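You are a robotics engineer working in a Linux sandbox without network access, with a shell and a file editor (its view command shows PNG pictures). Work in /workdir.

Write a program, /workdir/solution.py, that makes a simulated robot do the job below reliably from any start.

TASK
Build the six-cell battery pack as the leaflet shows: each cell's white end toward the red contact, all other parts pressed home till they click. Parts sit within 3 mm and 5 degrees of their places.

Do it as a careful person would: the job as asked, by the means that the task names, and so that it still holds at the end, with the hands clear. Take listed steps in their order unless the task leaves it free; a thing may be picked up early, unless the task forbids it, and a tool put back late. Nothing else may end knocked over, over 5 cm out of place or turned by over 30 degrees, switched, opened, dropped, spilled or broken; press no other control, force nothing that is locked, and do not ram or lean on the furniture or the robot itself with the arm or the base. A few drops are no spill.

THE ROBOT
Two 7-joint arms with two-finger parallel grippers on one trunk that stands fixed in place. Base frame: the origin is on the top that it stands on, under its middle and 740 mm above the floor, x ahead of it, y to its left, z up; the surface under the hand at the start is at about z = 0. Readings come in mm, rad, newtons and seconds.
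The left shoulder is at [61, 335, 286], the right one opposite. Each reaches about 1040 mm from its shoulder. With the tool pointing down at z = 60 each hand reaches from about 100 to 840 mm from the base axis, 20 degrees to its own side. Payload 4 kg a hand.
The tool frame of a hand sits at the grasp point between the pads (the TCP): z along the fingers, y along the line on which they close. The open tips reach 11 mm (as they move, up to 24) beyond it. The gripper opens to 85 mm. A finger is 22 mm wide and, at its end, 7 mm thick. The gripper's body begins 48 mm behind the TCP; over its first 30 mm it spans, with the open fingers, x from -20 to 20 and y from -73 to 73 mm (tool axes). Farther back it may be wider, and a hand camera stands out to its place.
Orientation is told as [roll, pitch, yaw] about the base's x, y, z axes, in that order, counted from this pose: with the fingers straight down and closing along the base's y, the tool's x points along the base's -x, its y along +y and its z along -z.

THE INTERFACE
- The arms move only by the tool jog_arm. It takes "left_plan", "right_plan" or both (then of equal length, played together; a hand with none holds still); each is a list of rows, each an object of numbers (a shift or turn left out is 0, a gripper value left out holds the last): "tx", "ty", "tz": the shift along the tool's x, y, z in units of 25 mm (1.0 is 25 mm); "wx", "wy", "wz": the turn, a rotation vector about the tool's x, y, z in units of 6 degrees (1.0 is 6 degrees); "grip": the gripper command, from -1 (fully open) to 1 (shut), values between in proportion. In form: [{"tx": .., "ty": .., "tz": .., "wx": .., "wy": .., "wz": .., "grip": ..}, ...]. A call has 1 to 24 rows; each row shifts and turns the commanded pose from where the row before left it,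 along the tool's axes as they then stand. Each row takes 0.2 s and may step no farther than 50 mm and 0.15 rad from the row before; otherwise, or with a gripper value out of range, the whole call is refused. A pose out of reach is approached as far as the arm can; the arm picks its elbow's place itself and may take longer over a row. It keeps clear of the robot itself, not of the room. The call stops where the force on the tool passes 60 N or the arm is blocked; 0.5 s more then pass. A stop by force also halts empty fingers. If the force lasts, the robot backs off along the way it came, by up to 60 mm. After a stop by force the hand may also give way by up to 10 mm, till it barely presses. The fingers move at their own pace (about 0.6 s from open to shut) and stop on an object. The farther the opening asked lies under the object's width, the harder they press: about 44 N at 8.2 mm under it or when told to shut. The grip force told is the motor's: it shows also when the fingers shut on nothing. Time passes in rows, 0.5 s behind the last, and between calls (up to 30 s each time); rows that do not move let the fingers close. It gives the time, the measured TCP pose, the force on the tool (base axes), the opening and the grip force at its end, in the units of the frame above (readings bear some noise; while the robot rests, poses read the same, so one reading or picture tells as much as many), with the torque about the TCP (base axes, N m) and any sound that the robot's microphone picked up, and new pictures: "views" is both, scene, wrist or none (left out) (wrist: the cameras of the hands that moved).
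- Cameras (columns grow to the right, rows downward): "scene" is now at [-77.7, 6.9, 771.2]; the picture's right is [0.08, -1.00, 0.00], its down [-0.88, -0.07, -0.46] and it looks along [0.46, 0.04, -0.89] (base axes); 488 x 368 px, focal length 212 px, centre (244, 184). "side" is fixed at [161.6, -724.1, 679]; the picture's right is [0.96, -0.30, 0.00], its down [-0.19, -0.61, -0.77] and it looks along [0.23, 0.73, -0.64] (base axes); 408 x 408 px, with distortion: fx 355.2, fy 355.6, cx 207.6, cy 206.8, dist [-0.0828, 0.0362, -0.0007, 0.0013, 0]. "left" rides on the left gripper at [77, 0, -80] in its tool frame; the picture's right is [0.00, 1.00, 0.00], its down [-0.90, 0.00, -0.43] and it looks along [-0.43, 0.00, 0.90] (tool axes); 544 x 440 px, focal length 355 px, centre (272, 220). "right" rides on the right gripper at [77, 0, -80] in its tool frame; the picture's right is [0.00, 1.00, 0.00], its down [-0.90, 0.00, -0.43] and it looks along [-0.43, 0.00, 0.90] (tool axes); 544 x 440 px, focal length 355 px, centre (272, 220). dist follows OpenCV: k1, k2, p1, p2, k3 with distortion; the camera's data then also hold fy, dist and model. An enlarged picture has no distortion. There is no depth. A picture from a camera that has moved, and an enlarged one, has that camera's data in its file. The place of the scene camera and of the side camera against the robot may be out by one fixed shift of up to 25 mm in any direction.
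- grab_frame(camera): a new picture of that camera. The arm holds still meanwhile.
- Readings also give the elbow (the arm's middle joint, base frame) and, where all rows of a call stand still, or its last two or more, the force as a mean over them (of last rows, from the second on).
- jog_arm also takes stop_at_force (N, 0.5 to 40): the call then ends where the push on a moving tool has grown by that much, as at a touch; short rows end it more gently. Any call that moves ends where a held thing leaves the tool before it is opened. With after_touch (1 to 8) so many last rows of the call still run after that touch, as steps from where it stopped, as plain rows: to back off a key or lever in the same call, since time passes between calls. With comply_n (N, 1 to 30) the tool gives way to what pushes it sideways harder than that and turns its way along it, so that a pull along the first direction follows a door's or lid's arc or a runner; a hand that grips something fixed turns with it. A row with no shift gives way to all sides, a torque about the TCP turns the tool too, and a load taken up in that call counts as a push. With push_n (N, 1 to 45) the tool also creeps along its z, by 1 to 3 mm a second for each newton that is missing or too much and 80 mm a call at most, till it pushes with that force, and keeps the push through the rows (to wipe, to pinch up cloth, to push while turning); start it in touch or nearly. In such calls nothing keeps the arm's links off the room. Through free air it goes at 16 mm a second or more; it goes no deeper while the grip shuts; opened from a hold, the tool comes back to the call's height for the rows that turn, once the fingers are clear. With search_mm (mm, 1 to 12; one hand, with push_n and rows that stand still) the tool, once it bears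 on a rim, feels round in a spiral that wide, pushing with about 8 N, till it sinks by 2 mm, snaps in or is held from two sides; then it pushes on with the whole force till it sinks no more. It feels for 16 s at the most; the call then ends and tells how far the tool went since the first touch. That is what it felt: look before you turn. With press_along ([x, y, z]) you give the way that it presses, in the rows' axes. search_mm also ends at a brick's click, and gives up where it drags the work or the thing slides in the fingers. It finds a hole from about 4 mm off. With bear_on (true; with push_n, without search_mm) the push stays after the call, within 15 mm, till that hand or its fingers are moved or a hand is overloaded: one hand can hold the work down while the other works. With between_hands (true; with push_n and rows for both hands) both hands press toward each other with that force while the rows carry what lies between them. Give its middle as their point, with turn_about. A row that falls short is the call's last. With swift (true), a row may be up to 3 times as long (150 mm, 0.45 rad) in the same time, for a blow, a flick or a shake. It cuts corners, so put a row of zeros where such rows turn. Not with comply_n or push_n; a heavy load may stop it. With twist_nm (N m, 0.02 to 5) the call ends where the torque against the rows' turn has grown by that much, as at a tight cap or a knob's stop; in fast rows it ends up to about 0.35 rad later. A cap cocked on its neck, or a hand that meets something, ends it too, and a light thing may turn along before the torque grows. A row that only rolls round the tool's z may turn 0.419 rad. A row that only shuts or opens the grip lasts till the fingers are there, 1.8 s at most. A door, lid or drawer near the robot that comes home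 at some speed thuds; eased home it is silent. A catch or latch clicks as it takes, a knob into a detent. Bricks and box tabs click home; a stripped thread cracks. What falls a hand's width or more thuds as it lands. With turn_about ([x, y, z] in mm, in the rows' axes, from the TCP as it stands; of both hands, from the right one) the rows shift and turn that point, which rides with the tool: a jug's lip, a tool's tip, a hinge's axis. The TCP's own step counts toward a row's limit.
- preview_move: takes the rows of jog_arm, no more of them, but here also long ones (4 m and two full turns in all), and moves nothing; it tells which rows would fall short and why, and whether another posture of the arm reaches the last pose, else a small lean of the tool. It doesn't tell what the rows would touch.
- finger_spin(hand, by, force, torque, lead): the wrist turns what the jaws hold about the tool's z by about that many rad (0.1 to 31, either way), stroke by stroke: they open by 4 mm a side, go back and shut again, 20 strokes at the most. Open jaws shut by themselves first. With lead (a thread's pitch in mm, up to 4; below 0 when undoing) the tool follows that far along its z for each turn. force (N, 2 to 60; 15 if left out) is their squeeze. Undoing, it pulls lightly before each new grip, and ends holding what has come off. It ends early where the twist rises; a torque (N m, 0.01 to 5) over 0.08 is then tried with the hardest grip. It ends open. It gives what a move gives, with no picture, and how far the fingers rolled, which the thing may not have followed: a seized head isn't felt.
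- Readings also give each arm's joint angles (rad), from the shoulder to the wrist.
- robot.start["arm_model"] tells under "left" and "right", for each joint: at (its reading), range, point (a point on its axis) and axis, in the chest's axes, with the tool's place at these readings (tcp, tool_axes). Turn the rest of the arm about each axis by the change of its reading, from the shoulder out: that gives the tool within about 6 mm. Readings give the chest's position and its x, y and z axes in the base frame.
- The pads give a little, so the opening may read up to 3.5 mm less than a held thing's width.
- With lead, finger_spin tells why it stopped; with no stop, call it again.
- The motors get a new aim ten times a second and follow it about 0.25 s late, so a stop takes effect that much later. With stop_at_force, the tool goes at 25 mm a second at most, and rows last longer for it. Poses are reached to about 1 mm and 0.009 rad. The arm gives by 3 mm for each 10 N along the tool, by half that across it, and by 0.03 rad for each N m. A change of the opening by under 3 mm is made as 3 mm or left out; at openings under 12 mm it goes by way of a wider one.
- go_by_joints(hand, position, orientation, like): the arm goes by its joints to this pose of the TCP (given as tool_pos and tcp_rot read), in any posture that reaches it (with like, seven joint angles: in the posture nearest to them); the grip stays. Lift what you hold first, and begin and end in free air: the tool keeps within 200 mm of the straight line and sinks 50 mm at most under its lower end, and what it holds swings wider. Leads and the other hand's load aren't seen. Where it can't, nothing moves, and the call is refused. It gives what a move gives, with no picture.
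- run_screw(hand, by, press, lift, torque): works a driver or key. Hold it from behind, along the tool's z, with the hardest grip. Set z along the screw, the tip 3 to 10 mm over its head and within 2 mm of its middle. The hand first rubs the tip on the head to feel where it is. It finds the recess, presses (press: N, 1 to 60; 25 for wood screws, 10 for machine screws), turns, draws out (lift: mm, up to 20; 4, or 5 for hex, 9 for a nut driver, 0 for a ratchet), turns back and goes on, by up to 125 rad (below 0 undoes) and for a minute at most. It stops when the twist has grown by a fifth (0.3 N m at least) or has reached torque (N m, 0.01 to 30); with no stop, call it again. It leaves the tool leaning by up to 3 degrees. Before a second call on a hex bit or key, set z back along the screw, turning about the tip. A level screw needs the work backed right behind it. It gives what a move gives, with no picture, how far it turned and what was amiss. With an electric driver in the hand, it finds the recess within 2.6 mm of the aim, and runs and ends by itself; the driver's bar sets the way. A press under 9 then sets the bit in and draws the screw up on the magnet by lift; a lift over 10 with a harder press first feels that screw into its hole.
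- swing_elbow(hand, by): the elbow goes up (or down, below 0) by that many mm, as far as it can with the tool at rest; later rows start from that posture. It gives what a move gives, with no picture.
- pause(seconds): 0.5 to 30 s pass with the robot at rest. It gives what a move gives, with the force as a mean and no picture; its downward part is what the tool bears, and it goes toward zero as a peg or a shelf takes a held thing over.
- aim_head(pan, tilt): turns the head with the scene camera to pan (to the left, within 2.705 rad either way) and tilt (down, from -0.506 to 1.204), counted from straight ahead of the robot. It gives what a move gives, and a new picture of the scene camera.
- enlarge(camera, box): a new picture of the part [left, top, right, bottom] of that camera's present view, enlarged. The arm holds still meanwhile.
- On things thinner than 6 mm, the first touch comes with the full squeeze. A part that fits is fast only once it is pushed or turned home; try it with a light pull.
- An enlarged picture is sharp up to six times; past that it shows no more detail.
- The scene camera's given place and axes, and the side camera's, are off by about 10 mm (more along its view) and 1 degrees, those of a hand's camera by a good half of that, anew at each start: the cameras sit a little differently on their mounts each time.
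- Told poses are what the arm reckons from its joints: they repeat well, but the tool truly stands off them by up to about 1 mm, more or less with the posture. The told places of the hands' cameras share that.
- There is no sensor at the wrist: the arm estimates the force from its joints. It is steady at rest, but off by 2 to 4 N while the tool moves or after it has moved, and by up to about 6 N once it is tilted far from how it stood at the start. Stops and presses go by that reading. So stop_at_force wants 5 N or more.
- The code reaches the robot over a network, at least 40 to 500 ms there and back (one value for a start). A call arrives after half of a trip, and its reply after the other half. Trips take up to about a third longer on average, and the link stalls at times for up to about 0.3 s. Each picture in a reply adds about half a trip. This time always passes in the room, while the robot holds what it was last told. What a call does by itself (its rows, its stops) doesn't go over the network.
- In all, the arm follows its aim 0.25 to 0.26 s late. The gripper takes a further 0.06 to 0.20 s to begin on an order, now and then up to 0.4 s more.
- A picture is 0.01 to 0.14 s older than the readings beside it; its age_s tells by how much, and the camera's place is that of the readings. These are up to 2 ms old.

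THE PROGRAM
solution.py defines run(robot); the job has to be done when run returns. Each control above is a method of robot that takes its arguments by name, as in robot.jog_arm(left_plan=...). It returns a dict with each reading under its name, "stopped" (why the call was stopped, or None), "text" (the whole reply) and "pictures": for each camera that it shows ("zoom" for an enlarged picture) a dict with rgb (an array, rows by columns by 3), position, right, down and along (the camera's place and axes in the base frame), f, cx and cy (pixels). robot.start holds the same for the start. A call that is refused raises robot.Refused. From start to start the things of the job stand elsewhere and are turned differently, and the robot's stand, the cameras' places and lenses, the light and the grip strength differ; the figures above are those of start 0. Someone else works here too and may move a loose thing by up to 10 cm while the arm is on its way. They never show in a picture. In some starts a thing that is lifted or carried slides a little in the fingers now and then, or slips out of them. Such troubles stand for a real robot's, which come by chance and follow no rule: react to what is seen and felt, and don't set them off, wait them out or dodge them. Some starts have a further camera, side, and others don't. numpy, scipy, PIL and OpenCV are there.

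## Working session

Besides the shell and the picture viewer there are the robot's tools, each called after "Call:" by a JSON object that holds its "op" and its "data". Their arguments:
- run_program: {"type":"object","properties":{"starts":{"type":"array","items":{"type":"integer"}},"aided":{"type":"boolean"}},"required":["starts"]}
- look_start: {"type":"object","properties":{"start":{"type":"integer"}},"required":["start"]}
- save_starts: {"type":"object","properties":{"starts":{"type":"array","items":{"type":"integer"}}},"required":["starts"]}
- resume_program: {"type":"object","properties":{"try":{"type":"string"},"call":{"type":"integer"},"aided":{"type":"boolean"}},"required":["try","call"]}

Start 0 reads:
t: 0.0
left_tool_pos: [443.0, 122.7, 329.9]
left_tcp_rot: [0.0, 0.0, 0.0]
left_force: [0.0, 0.0, 0.0]
left_ft_torque: [0.0, 0.0, 0.0]
left_opening: 85.3
left_finger_force: 0.0
left_joint angles: [0.127, 0.349, -0.532, 1.408, 0.176, 1.431, 2.484]
left_elbow: [200.8, 318.0, 682.1]
right_tool_pos: [527.1, -421.0, 247.2]
right_tcp_rot: [0.0, 0.0, 0.002]
right_force: [0.0, 0.0, 0.0]
right_ft_torque: [0.0, 0.0, 0.0]
right_opening: 85.3
right_finger_force: 0.0
right_joint angles: [0.36, 0.548, 0.899, 1.503, -0.436, 1.302, -2.553]
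right_elbow: [272.0, -259.1, 643.1]
chest position: [0.0, 0.1, 285.8]
chest axes: [[1.0, -0.0002, 0.0], [0.0002, 1.0, 0.0], [0.0, 0.0, 1.0]]
head pan, tilt: [0.084, 1.087]
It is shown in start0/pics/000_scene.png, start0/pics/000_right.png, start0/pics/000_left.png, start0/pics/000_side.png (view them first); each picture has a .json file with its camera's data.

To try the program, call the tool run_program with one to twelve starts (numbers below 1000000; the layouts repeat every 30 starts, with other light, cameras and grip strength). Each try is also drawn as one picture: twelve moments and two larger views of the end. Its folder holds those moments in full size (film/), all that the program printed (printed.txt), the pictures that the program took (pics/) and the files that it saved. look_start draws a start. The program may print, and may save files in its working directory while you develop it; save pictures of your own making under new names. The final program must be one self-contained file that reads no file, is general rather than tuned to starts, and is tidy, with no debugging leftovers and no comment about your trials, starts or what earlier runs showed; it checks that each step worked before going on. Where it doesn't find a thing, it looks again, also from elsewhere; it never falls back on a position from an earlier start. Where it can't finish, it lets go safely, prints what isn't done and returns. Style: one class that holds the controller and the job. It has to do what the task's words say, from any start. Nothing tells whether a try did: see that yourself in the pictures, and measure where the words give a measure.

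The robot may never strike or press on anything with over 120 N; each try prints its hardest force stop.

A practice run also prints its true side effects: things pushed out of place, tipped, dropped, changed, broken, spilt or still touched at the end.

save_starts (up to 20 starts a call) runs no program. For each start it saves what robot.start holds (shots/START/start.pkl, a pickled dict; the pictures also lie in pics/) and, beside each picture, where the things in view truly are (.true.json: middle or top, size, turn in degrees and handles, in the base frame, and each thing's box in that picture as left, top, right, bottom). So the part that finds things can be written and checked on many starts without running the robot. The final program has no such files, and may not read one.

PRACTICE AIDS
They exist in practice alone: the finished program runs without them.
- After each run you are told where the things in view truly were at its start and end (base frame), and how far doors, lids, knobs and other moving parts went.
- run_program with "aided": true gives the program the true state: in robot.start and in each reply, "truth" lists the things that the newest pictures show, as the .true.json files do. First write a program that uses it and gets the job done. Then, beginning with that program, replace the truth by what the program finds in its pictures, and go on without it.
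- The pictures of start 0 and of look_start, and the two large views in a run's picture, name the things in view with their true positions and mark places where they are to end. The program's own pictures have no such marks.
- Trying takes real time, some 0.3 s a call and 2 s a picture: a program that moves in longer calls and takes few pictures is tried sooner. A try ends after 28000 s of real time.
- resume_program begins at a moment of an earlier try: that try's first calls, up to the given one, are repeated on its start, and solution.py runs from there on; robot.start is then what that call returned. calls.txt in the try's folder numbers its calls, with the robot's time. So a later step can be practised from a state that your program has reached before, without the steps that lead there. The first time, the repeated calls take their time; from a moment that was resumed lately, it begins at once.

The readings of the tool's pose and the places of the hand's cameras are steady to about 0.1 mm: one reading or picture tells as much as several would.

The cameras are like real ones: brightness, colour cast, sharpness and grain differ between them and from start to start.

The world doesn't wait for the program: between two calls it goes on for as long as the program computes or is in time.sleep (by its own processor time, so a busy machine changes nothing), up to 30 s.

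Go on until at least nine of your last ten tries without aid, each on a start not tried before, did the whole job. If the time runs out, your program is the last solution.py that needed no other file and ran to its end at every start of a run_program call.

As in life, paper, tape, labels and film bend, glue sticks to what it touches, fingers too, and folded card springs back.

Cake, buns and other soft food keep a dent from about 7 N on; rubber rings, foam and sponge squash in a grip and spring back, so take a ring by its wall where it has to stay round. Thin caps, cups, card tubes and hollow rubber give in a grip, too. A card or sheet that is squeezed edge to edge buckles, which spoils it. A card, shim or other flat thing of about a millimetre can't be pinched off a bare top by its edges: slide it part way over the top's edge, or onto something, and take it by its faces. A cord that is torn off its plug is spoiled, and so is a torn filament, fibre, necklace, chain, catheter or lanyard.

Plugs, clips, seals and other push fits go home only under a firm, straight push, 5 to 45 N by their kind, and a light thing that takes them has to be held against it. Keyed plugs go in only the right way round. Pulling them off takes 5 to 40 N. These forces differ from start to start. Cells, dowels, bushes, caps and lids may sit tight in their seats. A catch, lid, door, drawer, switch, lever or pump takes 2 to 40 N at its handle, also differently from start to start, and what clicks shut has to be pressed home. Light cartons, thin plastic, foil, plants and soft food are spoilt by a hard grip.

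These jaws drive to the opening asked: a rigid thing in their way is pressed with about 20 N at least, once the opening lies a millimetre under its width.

```bash
cd /workdir; ls -laR . | head -60; cat start0/pics/*.json | head -150
```

```text
.:
total 16
drwxr-xr-x  4 agent agent 4096 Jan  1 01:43 .
drwxr-xr-x 22 root  root  4096 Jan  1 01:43 ..
drwxr-xr-x  2 agent agent 4096 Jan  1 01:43 pics
drwxr-xr-x  3 agent agent 4096 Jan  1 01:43 start0

./pics:
total 8
drwxr-xr-x 2 agent agent 4096 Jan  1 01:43 .
drwxr-xr-x 4 agent agent 4096 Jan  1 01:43 ..

./start0:
total 12
drwxr-xr-x 3 agent agent 4096 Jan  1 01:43 .
drwxr-xr-x 4 agent agent 4096 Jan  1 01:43 ..
drwxr-xr-x 2 agent agent 4096 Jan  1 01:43 pics

./start0/pics:
total 1032
drwxr-xr-x 2 agent agent   4096 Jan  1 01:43 .
drwxr-xr-x 3 agent agent   4096 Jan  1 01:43 ..
-rw-r--r-- 1 agent agent    194 Jan  1  1970 000_left.json
-rw-r--r-- 1 agent agent 259840 Jan  1  1970 000_left.png
-rw-r--r-- 1 agent agent    195 Jan  1  1970 000_right.json
-rw-r--r-- 1 agent agent 253493 Jan  1  1970 000_right.png
-rw-r--r-- 1 agent agent    192 Jan  1  1970 000_scene.json
-rw-r--r-- 1 agent agent 269308 Jan  1  1970 000_scene.png
-rw-r--r-- 1 agent agent    275 Jan  1  1970 000_side.json
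-rw-r--r-- 1 agent agent 243572 Jan  1  1970 000_side.png
{"position": [366.4, 123.0, 410.7], "right": [0.0012, 1.0, -0.0008], "down": [0.9026, -0.0007, 0.4303], "along": [0.4303, -0.0012, -0.9026], "f": 354.8, "cx": 272.0, "cy": 220.0, "age_s": 0.046}{"position": [450.3, -421.7, 327.4], "right": [-0.0001, 1.0, -0.0006], "down": [0.9027, 0.0004, 0.4301], "along": [0.4301, -0.0005, -0.9027], "f": 354.8, "cx": 272.0, "cy": 220.0, "age_s": 0.051}{"position": [-77.7, 6.9, 771.2], "right": [0.0827, -0.9966, 0.0], "down": [-0.8825, -0.0732, -0.4646], "along": [0.463, 0.0384, -0.8855], "f": 212.3, "cx": 244.0, "cy": 184.0, "age_s": 0.026}{"position": [161.6, -724.1, 679.0], "right": [0.9553, -0.2958, 0.0], "down": [-0.1893, -0.6113, -0.7684], "along": [0.2273, 0.7341, -0.6399], "f": 355.2, "cx": 207.6, "cy": 206.8, "fy": 355.6, "dist": [-0.0828, 0.0362, -0.0007, 0.0013, 0], "model": "radial", "age_s": 0.023}
```

View /workdir/start0/pics/000_scene.png

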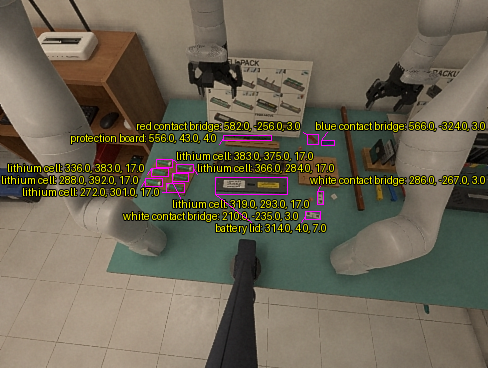

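View /workdir/start0/pics/000_right.png

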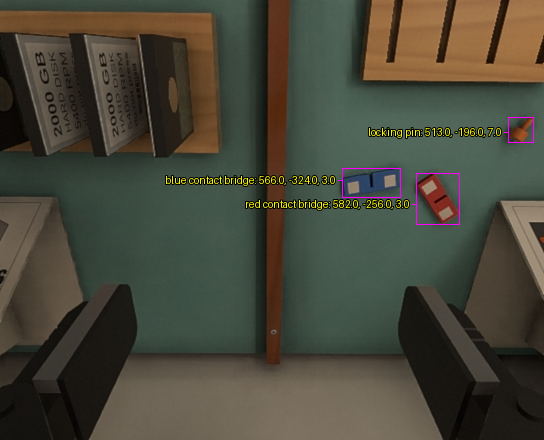

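View /workdir/start0/pics/000_left.png

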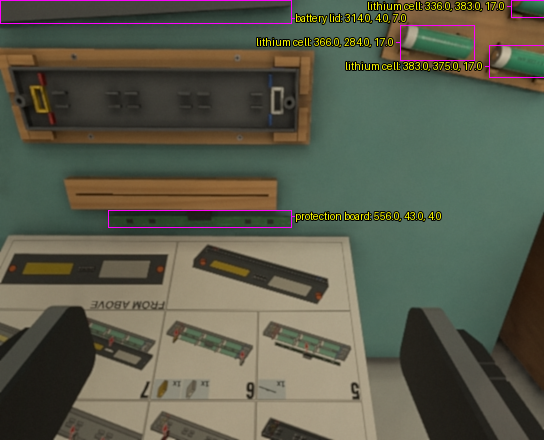

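View /workdir/start0/pics/000_side.png

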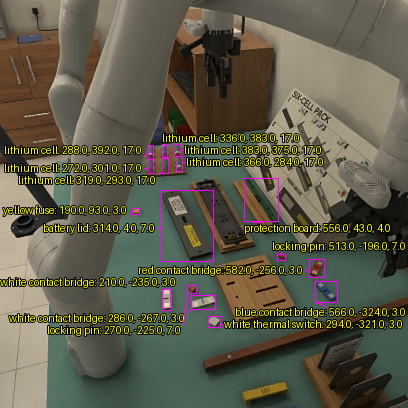

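Call:
{"op": "save_starts", "data": {"starts": [0,1,2,3,4,5,6,7,8,9,10,11,12,13,14,15,16,17,18,19]}}

```text
shots/0: start.pkl, pics/000_scene.true.json, pics/000_right.true.json, pics/000_left.true.json, pics/000_side.true.json
shots/1: start.pkl, pics/000_scene.true.json, pics/000_right.true.json, pics/000_left.true.json, pics/000_side.true.json
shots/2: start.pkl, pics/000_scene.true.json, pics/000_right.true.json, pics/000_left.true.json, pics/000_side.true.json
shots/3: start.pkl, pics/000_scene.true.json, pics/000_right.true.json, pics/000_left.true.json, pics/000_side.true.json
shots/4: start.pkl, pics/000_scene.true.json, pics/000_right.true.json, pics/000_left.true.json, pics/000_side.true.json
shots/5: start.pkl, pics/000_scene.true.json, pics/000_right.true.json, pics/000_left.true.json, pics/000_side.true.json
shots/6: start.pkl, pics/000_scene.true.json, pics/000_right.true.json, pics/000_left.true.json, pics/000_side.true.json
shots/7: start.pkl, pics/000_scene.true.json, pics/000_right.true.json, pics/000_left.true.json, pics/000_side.true.json
shots/8: start.pkl, pics/000_scene.true.json, pics/000_right.true.json, pics/000_left.true.json, pics/000_side.true.json
shots/9: start.pkl, pics/000_scene.true.json, pics/000_right.true.json, pics/000_left.true.json, pics/000_side.true.json
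shots/10: start.pkl, pics/000_scene.true.json, pics/000_right.true.json, pics/000_left.true.json, pics/000_side.true.json
shots/11: start.pkl, pics/000_scene.true.json, pics/000_right.true.json, pics/000_left.true.json, pics/000_side.true.json
shots/12: start.pkl, pics/000_scene.true.json, pics/000_right.true.json, pics/000_left.true.json, pics/000_side.true.json
shots/13: start.pkl, pics/000_scene.true.json, pics/000_right.true.json, pics/000_left.true.json, pics/000_side.true.json
shots/14: start.pkl, pics/000_scene.true.json, pics/000_right.true.json, pics/000_left.true.json, pics/000_side.true.json
shots/15: start.pkl, pics/000_scene.true.json, pics/000_right.true.json, pics/000_left.true.json, pics/000_side.true.json
shots/16: start.pkl, pics/000_scene.true.json, pics/000_right.true.json, pics/000_left.true.json, pics/000_side.true.json
shots/17: start.pkl, pics/000_scene.true.json, pics/000_right.true.json, pics/000_left.true.json, pics/000_side.true.json
shots/18: start.pkl, pics/000_scene.true.json, pics/000_right.true.json, pics/000_left.true.json, pics/000_side.true.json
shots/19: start.pkl, pics/000_scene.true.json, pics/000_right.true.json, pics/000_left.true.json, pics/000_side.true.json
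```

```bash
cd /workdir; ls -R shots | head -40; nproc; free -g; python3 -c "import cv2,scipy,numpy,sys;print(cv2.__version__,scipy.__version__,numpy.__version__,sys.version)"; pip list 2>/dev/null
```

```text
shots:
0
1
10
11
12
13
14
15
16
17
18
19
2
3
4
5
6
7
8
9

shots/0:
pics
start.pkl

shots/0/pics:
000_left.json
000_left.png
000_left.true.json
000_right.json
000_right.png
000_right.true.json
000_scene.json
000_scene.png
000_scene.true.json
000_side.json
000_side.png
000_side.true.json

2
               total        used        free      shared  buff/cache   available
Mem:               3           0           3           0           0           3
Swap:              0           0           0
4.12.0 1.16.1 2.3.5 3.13.15 (main, Aug  5 2026, 12:25:43) [GCC 15.3.0]
```

Call:
{"op": "save_starts", "data": {"starts": [20,21,22,23,24,25,26,27,28,29]}}

```text
shots/20: start.pkl, pics/000_scene.true.json, pics/000_right.true.json, pics/000_left.true.json, pics/000_side.true.json
shots/21: start.pkl, pics/000_scene.true.json, pics/000_right.true.json, pics/000_left.true.json, pics/000_side.true.json
shots/22: start.pkl, pics/000_scene.true.json, pics/000_right.true.json, pics/000_left.true.json, pics/000_side.true.json
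shots/23: start.pkl, pics/000_scene.true.json, pics/000_right.true.json, pics/000_left.true.json, pics/000_side.true.json
shots/24: start.pkl, pics/000_scene.true.json, pics/000_right.true.json, pics/000_left.true.json, pics/000_side.true.json
shots/25: start.pkl, pics/000_scene.true.json, pics/000_right.true.json, pics/000_left.true.json, pics/000_side.true.json
shots/26: start.pkl, pics/000_scene.true.json, pics/000_right.true.json, pics/000_left.true.json, pics/000_side.true.json
shots/27: start.pkl, pics/000_scene.true.json, pics/000_right.true.json, pics/000_left.true.json, pics/000_side.true.json
shots/28: start.pkl, pics/000_scene.true.json, pics/000_right.true.json, pics/000_left.true.json, pics/000_side.true.json
shots/29: start.pkl, pics/000_scene.true.json, pics/000_right.true.json, pics/000_left.true.json, pics/000_side.true.json
```

```bash
cd /workdir; for c in scene left right side; do echo == $c; cat shots/0/pics/000_$c.true.json; echo; done; python3 -c "
import pickle
s=pickle.load(open('shots/0/start.pkl','rb'))
for k,v in s.items():
    if k=='pictures':
        for c,p in v.items(): print(c,{a:(b if a!='rgb' else b.shape) for a,b in p.items()})
    else: print(k,':',v)
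"
```

```text
== scene
{"time_s": 0.0, "things": [{"name": "lithium cell", "centre": [288.0, 392.0, 17.0], "size": [65.0, 18.0, 18.0], "yaw": -100.0, "tilt": 10, "foot_top_z": [6.0, 28.0], "box": [145, 178, 162, 186]}, {"name": "lithium cell", "centre": [336.0, 383.0, 17.0], "size": [65.0, 18.0, 18.0], "yaw": 80.0, "tilt": 10, "foot_top_z": [6.0, 28.0], "box": [151, 168, 168, 176]}, {"name": "lithium cell", "centre": [383.0, 375.0, 17.0], "size": [65.0, 18.0, 18.0], "yaw": -100.0, "tilt": 10, "foot_top_z": [6.0, 28.0], "box": [156, 159, 172, 167]}, {"name": "lithium cell", "centre": [272.0, 301.0, 17.0], "size": [65.0, 18.0, 18.0], "yaw": 80.0, "tilt": 10, "foot_top_z": [6.0, 28.0], "box": [166, 183, 184, 192]}, {"name": "lithium cell", "centre": [319.0, 293.0, 17.0], "size": [65.0, 18.0, 18.0], "yaw": 80.0, "tilt": 10, "foot_top_z": [6.0, 28.0], "box": [172, 173, 188, 181]}, {"name": "lithium cell", "centre": [366.0, 284.0, 17.0], "size": [65.0, 18.0, 18.0], "yaw": -100.0, "tilt": 10, "foot_top_z": [6.0, 28.0], "box": [176, 164, 193, 172]}, {"name": "blue contact bridge", "centre": [566.0, -324.0, 3.0], "size": [5.0, 52.0, 19.0], "yaw": -169.0, "tilt": 90, "foot_top_z": [0.0, 5.0], "box": [321, 140, 334, 145]}, {"name": "red contact bridge", "centre": [582.0, -256.0, 3.0], "size": [5.0, 52.0, 19.0], "yaw": 129.0, "tilt": 90, "foot_top_z": [0.0, 5.0], "box": [307, 134, 318, 144]}, {"name": "white contact bridge", "centre": [210.0, -235.0, 3.0], "size": [5.0, 52.0, 19.0], "yaw": 169.0, "tilt": 90, "foot_top_z": [0.0, 5.0], "box": [305, 211, 320, 219]}, {"name": "white contact bridge", "centre": [286.0, -267.0, 3.0], "size": [5.0, 52.0, 19.0], "yaw": 91.0, "tilt": 90, "foot_top_z": [0.0, 5.0], "box": [317, 191, 323, 204]}, {"name": "protection board", "centre": [556.0, 43.0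, 4.0], "size": [220.0, 8.0, 25.0], "yaw": -90.0, "tilt": 90, "foot_top_z": [0.0, 8.0], "box": [223, 135, 271, 140]}, {"name": "yellow fuse", "centre": [190.0, 93.0, 3.0], "size": [6.0, 19.0, 19.0], "yaw": -97.0, "tilt": 90, "foot_top_z": [0.0, 6.0]}, {"name": "white thermal switch", "centre": [294.0, -321.0, 3.0], "size": [6.0, 19.0, 19.0], "yaw": -170.0, "tilt": 90, "foot_top_z": [0.0, 6.0]}, {"name": "battery lid", "centre": [314.0, 4.0, 7.0], "size": [280.0, 60.0, 13.0], "yaw": -87.0, "tilt": 0, "foot_top_z": [0.0, 13.0], "box": [215, 177, 287, 194]}, {"name": "locking pin", "centre": [513.0, -196.0, 7.0], "size": [13.0, 13.0, 20.0], "yaw": 152.0, "tilt": 90, "foot_top_z": [0.0, 13.0]}, {"name": "locking pin", "centre": [270.0, -225.0, 7.0], "size": [13.0, 13.0, 20.0], "yaw": 125.0, "tilt": 90, "foot_top_z": [0.0, 13.0]}]}
== left
{"time_s": 0.0, "things": [{"name": "lithium cell", "centre": [288.0, 392.0, 17.0], "size": [65.0, 18.0, 18.0], "yaw": -100.0, "tilt": 10, "foot_top_z": [6.0, 28.0]}, {"name": "lithium cell", "centre": [336.0, 383.0, 17.0], "size": [65.0, 18.0, 18.0], "yaw": 80.0, "tilt": 10, "foot_top_z": [6.0, 28.0], "box": [511, 0, 544, 17]}, {"name": "lithium cell", "centre": [383.0, 375.0, 17.0], "size": [65.0, 18.0, 18.0], "yaw": -100.0, "tilt": 10, "foot_top_z": [6.0, 28.0], "box": [489, 45, 544, 77]}, {"name": "lithium cell", "centre": [272.0, 301.0, 17.0], "size": [65.0, 18.0, 18.0], "yaw": 80.0, "tilt": 10, "foot_top_z": [6.0, 28.0]}, {"name": "lithium cell", "centre": [319.0, 293.0, 17.0], "size": [65.0, 18.0, 18.0], "yaw": 80.0, "tilt": 10, "foot_top_z": [6.0, 28.0]}, {"name": "lithium cell", "centre": [366.0, 284.0, 17.0], "size": [65.0, 18.0, 18.0], "yaw": -100.0, "tilt": 10, "foot_top_z": [6.0, 28.0], "box": [400, 25, 474, 60]}, {"name": "blue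 contact bridge", "centre": [566.0, -324.0, 3.0], "size": [5.0, 52.0, 19.0], "yaw": -169.0, "tilt": 90, "foot_top_z": [0.0, 5.0]}, {"name": "red contact bridge", "centre": [582.0, -256.0, 3.0], "size": [5.0, 52.0, 19.0], "yaw": 129.0, "tilt": 90, "foot_top_z": [0.0, 5.0]}, {"name": "white contact bridge", "centre": [210.0, -235.0, 3.0], "size": [5.0, 52.0, 19.0], "yaw": 169.0, "tilt": 90, "foot_top_z": [0.0, 5.0]}, {"name": "white contact bridge", "centre": [286.0, -267.0, 3.0], "size": [5.0, 52.0, 19.0], "yaw": 91.0, "tilt": 90, "foot_top_z": [0.0, 5.0]}, {"name": "protection board", "centre": [556.0, 43.0, 4.0], "size": [220.0, 8.0, 25.0], "yaw": -90.0, "tilt": 90, "foot_top_z": [0.0, 8.0], "box": [108, 210, 291, 227]}, {"name": "yellow fuse", "centre": [190.0, 93.0, 3.0], "size": [6.0, 19.0, 19.0], "yaw": -97.0, "tilt": 90, "foot_top_z": [0.0, 6.0]}, {"name": "white thermal switch", "centre": [294.0, -321.0, 3.0], "size": [6.0, 19.0, 19.0], "yaw": -170.0, "tilt": 90, "foot_top_z": [0.0, 6.0]}, {"name": "battery lid", "centre": [314.0, 4.0, 7.0], "size": [280.0, 60.0, 13.0], "yaw": -87.0, "tilt": 0, "foot_top_z": [0.0, 13.0], "box": [0, 0, 291, 23]}, {"name": "locking pin", "centre": [513.0, -196.0, 7.0], "size": [13.0, 13.0, 20.0], "yaw": 152.0, "tilt": 90, "foot_top_z": [0.0, 13.0]}, {"name": "locking pin", "centre": [270.0, -225.0, 7.0], "size": [13.0, 13.0, 20.0], "yaw": 125.0, "tilt": 90, "foot_top_z": [0.0, 13.0]}]}
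== right
{"time_s": 0.0, "things": [{"name": "lithium cell", "centre": [288.0, 392.0, 17.0], "size": [65.0, 18.0, 18.0], "yaw": -100.0, "tilt": 10, "foot_top_z": [6.0, 28.0]}, {"name": "lithium cell", "centre": [336.0, 383.0, 17.0], "size": [65.0, 18.0, 18.0], "yaw": 80.0, "tilt": 10, "foot_top_z": [6.0, 28.0]}, {"name": "lithium cell", "centre": [383.0, 375.0, 17.0], "size": [65.0, 18.0, 18.0], "yaw": -100.0, "tilt": 10, "foot_top_z": [6.0, 28.0]}, {"name": "lithium cell", "centre": [272.0, 301.0, 17.0], "size": [65.0, 18.0, 18.0], "yaw": 80.0, "tilt": 10, "foot_top_z": [6.0, 28.0]}, {"name": "lithium cell", "centre": [319.0, 293.0, 17.0], "size": [65.0, 18.0, 18.0], "yaw": 80.0, "tilt": 10, "foot_top_z": [6.0, 28.0]}, {"name": "lithium cell", "centre": [366.0, 284.0, 17.0], "size": [65.0, 18.0, 18.0], "yaw": -100.0, "tilt": 10, "foot_top_z": [6.0, 28.0]}, {"name": "blue contact bridge", "centre": [566.0, -324.0, 3.0], "size": [5.0, 52.0, 19.0], "yaw": -169.0, "tilt": 90, "foot_top_z": [0.0, 5.0], "box": [342, 168, 400, 197]}, {"name": "red contact bridge", "centre": [582.0, -256.0, 3.0], "size": [5.0, 52.0, 19.0], "yaw": 129.0, "tilt": 90, "foot_top_z": [0.0, 5.0], "box": [416, 173, 459, 224]}, {"name": "white contact bridge", "centre": [210.0, -235.0, 3.0], "size": [5.0, 52.0, 19.0], "yaw": 169.0, "tilt": 90, "foot_top_z": [0.0, 5.0]}, {"name": "white contact bridge", "centre": [286.0, -267.0, 3.0], "size": [5.0, 52.0, 19.0], "yaw": 91.0, "tilt": 90, "foot_top_z": [0.0, 5.0]}, {"name": "protection board", "centre": [556.0, 43.0, 4.0], "size": [220.0, 8.0, 25.0], "yaw": -90.0, "tilt": 90, "foot_top_z": [0.0, 8.0]}, {"name": "yellow fuse", "centre": [190.0, 93.0, 3.0], "size": [6.0, 19.0, 19.0], "yaw": -97.0, "tilt": 90, "foot_top_z": [0.0, 6.0]}, {"name": "white thermal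 switch", "centre": [294.0, -321.0, 3.0], "size": [6.0, 19.0, 19.0], "yaw": -170.0, "tilt": 90, "foot_top_z": [0.0, 6.0]}, {"name": "battery lid", "centre": [314.0, 4.0, 7.0], "size": [280.0, 60.0, 13.0], "yaw": -87.0, "tilt": 0, "foot_top_z": [0.0, 13.0]}, {"name": "locking pin", "centre": [513.0, -196.0, 7.0], "size": [13.0, 13.0, 20.0], "yaw": 152.0, "tilt": 90, "foot_top_z": [0.0, 13.0], "box": [508, 117, 533, 142]}, {"name": "locking pin", "centre": [270.0, -225.0, 7.0], "size": [13.0, 13.0, 20.0], "yaw": 125.0, "tilt": 90, "foot_top_z": [0.0, 13.0]}]}
== side
{"time_s": 0.0, "things": [{"name": "lithium cell", "centre": [288.0, 392.0, 17.0], "size": [65.0, 18.0, 18.0], "yaw": -100.0, "tilt": 10, "foot_top_z": [6.0, 28.0], "box": [148, 145, 153, 159]}, {"name": "lithium cell", "centre": [336.0, 383.0, 17.0], "size": [65.0, 18.0, 18.0], "yaw": 80.0, "tilt": 10, "foot_top_z": [6.0, 28.0], "box": [162, 144, 167, 158]}, {"name": "lithium cell", "centre": [383.0, 375.0, 17.0], "size": [65.0, 18.0, 18.0], "yaw": -100.0, "tilt": 10, "foot_top_z": [6.0, 28.0], "box": [174, 144, 180, 156]}, {"name": "lithium cell", "centre": [272.0, 301.0, 17.0], "size": [65.0, 18.0, 18.0], "yaw": 80.0, "tilt": 10, "foot_top_z": [6.0, 28.0], "box": [148, 159, 153, 173]}, {"name": "lithium cell", "centre": [319.0, 293.0, 17.0], "size": [65.0, 18.0, 18.0], "yaw": 80.0, "tilt": 10, "foot_top_z": [6.0, 28.0], "box": [162, 157, 168, 173]}, {"name": "lithium cell", "centre": [366.0, 284.0, 17.0], "size": [65.0, 18.0, 18.0], "yaw": -100.0, "tilt": 10, "foot_top_z": [6.0, 28.0], "box": [176, 156, 182, 171]}, {"name": "blue contact bridge", "centre": [566.0, -324.0, 3.0], "size": [5.0, 52.0, 19.0], "yaw": -169.0, "tilt": 90, "foot_top_z": [0.0, 5.0], "box": [315, 281, 337, 302]}, {"name": "red contact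 bridge", "centre": [582.0, -256.0, 3.0], "size": [5.0, 52.0, 19.0], "yaw": 129.0, "tilt": 90, "foot_top_z": [0.0, 5.0], "box": [309, 259, 324, 277]}, {"name": "white contact bridge", "centre": [210.0, -235.0, 3.0], "size": [5.0, 52.0, 19.0], "yaw": 169.0, "tilt": 90, "foot_top_z": [0.0, 5.0], "box": [162, 289, 171, 310]}, {"name": "white contact bridge", "centre": [286.0, -267.0, 3.0], "size": [5.0, 52.0, 19.0], "yaw": 91.0, "tilt": 90, "foot_top_z": [0.0, 5.0], "box": [191, 295, 215, 309]}, {"name": "protection board", "centre": [556.0, 43.0, 4.0], "size": [220.0, 8.0, 25.0], "yaw": -90.0, "tilt": 90, "foot_top_z": [0.0, 8.0], "box": [244, 178, 278, 221]}, {"name": "yellow fuse", "centre": [190.0, 93.0, 3.0], "size": [6.0, 19.0, 19.0], "yaw": -97.0, "tilt": 90, "foot_top_z": [0.0, 6.0], "box": [133, 208, 139, 214]}, {"name": "white thermal switch", "centre": [294.0, -321.0, 3.0], "size": [6.0, 19.0, 19.0], "yaw": -170.0, "tilt": 90, "foot_top_z": [0.0, 6.0], "box": [208, 316, 220, 327]}, {"name": "battery lid", "centre": [314.0, 4.0, 7.0], "size": [280.0, 60.0, 13.0], "yaw": -87.0, "tilt": 0, "foot_top_z": [0.0, 13.0], "box": [161, 190, 213, 261]}, {"name": "locking pin", "centre": [513.0, -196.0, 7.0], "size": [13.0, 13.0, 20.0], "yaw": 152.0, "tilt": 90, "foot_top_z": [0.0, 13.0], "box": [277, 254, 285, 260]}, {"name": "locking pin", "centre": [270.0, -225.0, 7.0], "size": [13.0, 13.0, 20.0], "yaw": 125.0, "tilt": 90, "foot_top_z": [0.0, 13.0], "box": [187, 285, 196, 293]}]}
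stopped : None
text : t: 0.0
left_tool_pos: [443.0, 122.7, 329.9]
left_tcp_rot: [0.0, 0.0, 0.0]
left_force: [0.0, 0.0, 0.0]
left_ft_torque: [0.0, 0.0, 0.0]
left_opening: 85.3
left_finger_force: 0.0
left_joint angles: [0.127, 0.349, -0.532, 1.408, 0.176, 1.431, 2.484]
left_elbow: [200.8, 318.0, 682.1]
right_tool_pos: [527.1, -421.0, 247.2]
right_tcp_rot: [0.0, 0.0, 0.002]
right_force: [0.0, 0.0, 0.0]
right_ft_torque: [0.0, 0.0, 0.0]
right_opening: 85.3
right_finger_force: 0.0
right_joint angles: [0.36, 0.548, 0.899, 1.503, -0.436, 1.302, -2.553]
right_elbow: [272.0, -259.1, 643.1]
chest position: [0.0, 0.1, 285.8]
chest axes: [[1.0, -0.0002, 0.0], [0.0002, 1.0, 0.0], [0.0, 0.0, 1.0]]
head pan, tilt: [0.084, 1.087]
t : 0.0
left_tool_pos : [443.0, 122.7, 329.9]
left_tcp_rot : [0.0, 0.0, 0.0]
left_force : [0.0, 0.0, 0.0]
left_ft_torque : [0.0, 0.0, 0.0]
left_opening : 85.3
left_finger_force : 0.0
left_joint angles : [0.127, 0.349, -0.532, 1.408, 0.176, 1.431, 2.484]
left_elbow : [200.8, 318.0, 682.1]
right_tool_pos : [527.1, -421.0, 247.2]
right_tcp_rot : [0.0, 0.0, 0.002]
right_force : [0.0, 0.0, 0.0]
right_ft_torque : [0.0, 0.0, 0.0]
right_opening : 85.3
right_finger_force : 0.0
right_joint angles : [0.36, 0.548, 0.899, 1.503, -0.436, 1.302, -2.553]
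right_elbow : [272.0, -259.1, 643.1]
chest position : [0.0, 0.1, 285.8]
chest axes : [[1.0, -0.0002, 0.0], [0.0002, 1.0, 0.0], [0.0, 0.0, 1.0]]
head pan, tilt : [0.084, 1.087]
scene {'position': array([-77.7,   6.9, 771.2]), 'right': array([ 0.0827, -0.9966,  0.    ]), 'down': array([-0.8825, -0.0732, -0.4646]), 'along': array([ 0.463 ,  0.0384, -0.8855]), 'f': 212.3, 'cx': 244.0, 'cy': 184.0, 'age_s': 0.026, 'rgb': (368, 488, 3)}
right {'position': array([ 450.3, -421.7,  327.4]), 'right': array([-1.e-04,  1.e+00, -6.e-04]), 'down': array([9.027e-01, 4.000e-04, 4.301e-01]), 'along': array([ 4.301e-01, -5.000e-04, -9.027e-01]), 'f': 354.8, 'cx': 272.0, 'cy': 220.0, 'age_s': 0.051, 'rgb': (440, 544, 3)}
left {'position': array([366.4, 123. , 410.7]), 'right': array([ 1.2e-03,  1.0e+00, -8.0e-04]), 'down': array([ 9.026e-01, -7.000e-04,  4.303e-01]), 'along': array([ 0.4303, -0.0012, -0.9026]), 'f': 354.8, 'cx': 272.0, 'cy': 220.0, 'age_s': 0.046, 'rgb': (440, 544, 3)}
side {'position': array([ 161.6, -724.1,  679. ]), 'right': array([ 0.9553, -0.2958,  0.    ]), 'down': array([-0.1893, -0.6113, -0.7684]), 'along': array([ 0.2273,  0.7341, -0.6399]), 'f': 355.2, 'cx': 207.6, 'cy': 206.8, 'fy': 355.6, 'dist': array([-0.0828,  0.0362, -0.0007,  0.0013,  0.    ]), 'model': 'radial', 'age_s': 0.023, 'rgb': (408, 408, 3)}
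arm_model : {'left': {'at': [0.12706, 0.34959, -0.53285, 1.409, 0.1768, 1.43047, 2.48308], 'range': [[-3.05433, 3.05433], [-2.19911, 2.19911], [-3.05433, 3.05433], [0.03491, 2.53073], [-3.05433, 3.05433], [-2.04204, 2.04204], [-3.05433, 3.05433]], 'point': [[60.0, 330.0, -128.3], [60.7, 335.3, 0.0], [133.0, 332.5, 197.7], [200.7, 318.3, 396.5], [360.3, 187.1, 368.4], [443.2, 122.8, 353.6], [443.1, 122.7, 186.2]], 'axis': [[0.0, 0.0, -1.0], [0.1267, 0.9919, 0.0], [0.3397, -0.0434, 0.9395], [0.5825, 0.794, -0.174], [0.7835, -0.6055, -0.1398], [0.6115, 0.7912, 0.0002], [0.0001, 0.0002, -1.0]], 'slides': [False, False, False, False, False, False, False], 'tcp': [443.1, 122.7, 44.1], 'tool_axes': [[-1.0, -0.0005, -0.0001], [-0.0005, 1.0, 0.0002], [0.0001, 0.0002, -1.0]]}, 'right': {'at': [0.35884, 0.54734, 0.89972, 1.50273, -0.43668, 1.30271, -2.55429], 'range': [[-3.05433, 3.05433], [-2.19911, 2.19911], [-3.05433, 3.05433], [0.03491, 2.53073], [-3.05433, 3.05433], [-2.04204, 2.04204], [-3.05433, 3.05433]], 'point': [[60.0, -330.0, -128.3], [61.9, -335.0, 0.0], [166.6, -302.6, 179.7], [271.7, -258.9, 356.7], [441.8, -364.8, 299.0], [527.0, -421.1, 270.9], [527.2, -420.9, 103.5]], 'axis': [[0.0, 0.0, 1.0], [-0.3512, 0.9363, 0.0], [-0.4872, -0.1827, -0.854], [0.4078, 0.8171, -0.4075], [-0.8036, 0.533, 0.2647], [0.5529, 0.8333, 0.0004], [-0.0004, -0.0002, 1.0]], 'slides': [False, False, False, False, False, False, False], 'tcp': [527.2, -420.9, -38.6], 'tool_axes': [[-1.0, -0.0016, -0.0004], [-0.0016, 1.0, 0.0002], [0.0004, 0.0002, -1.0]]}}
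```

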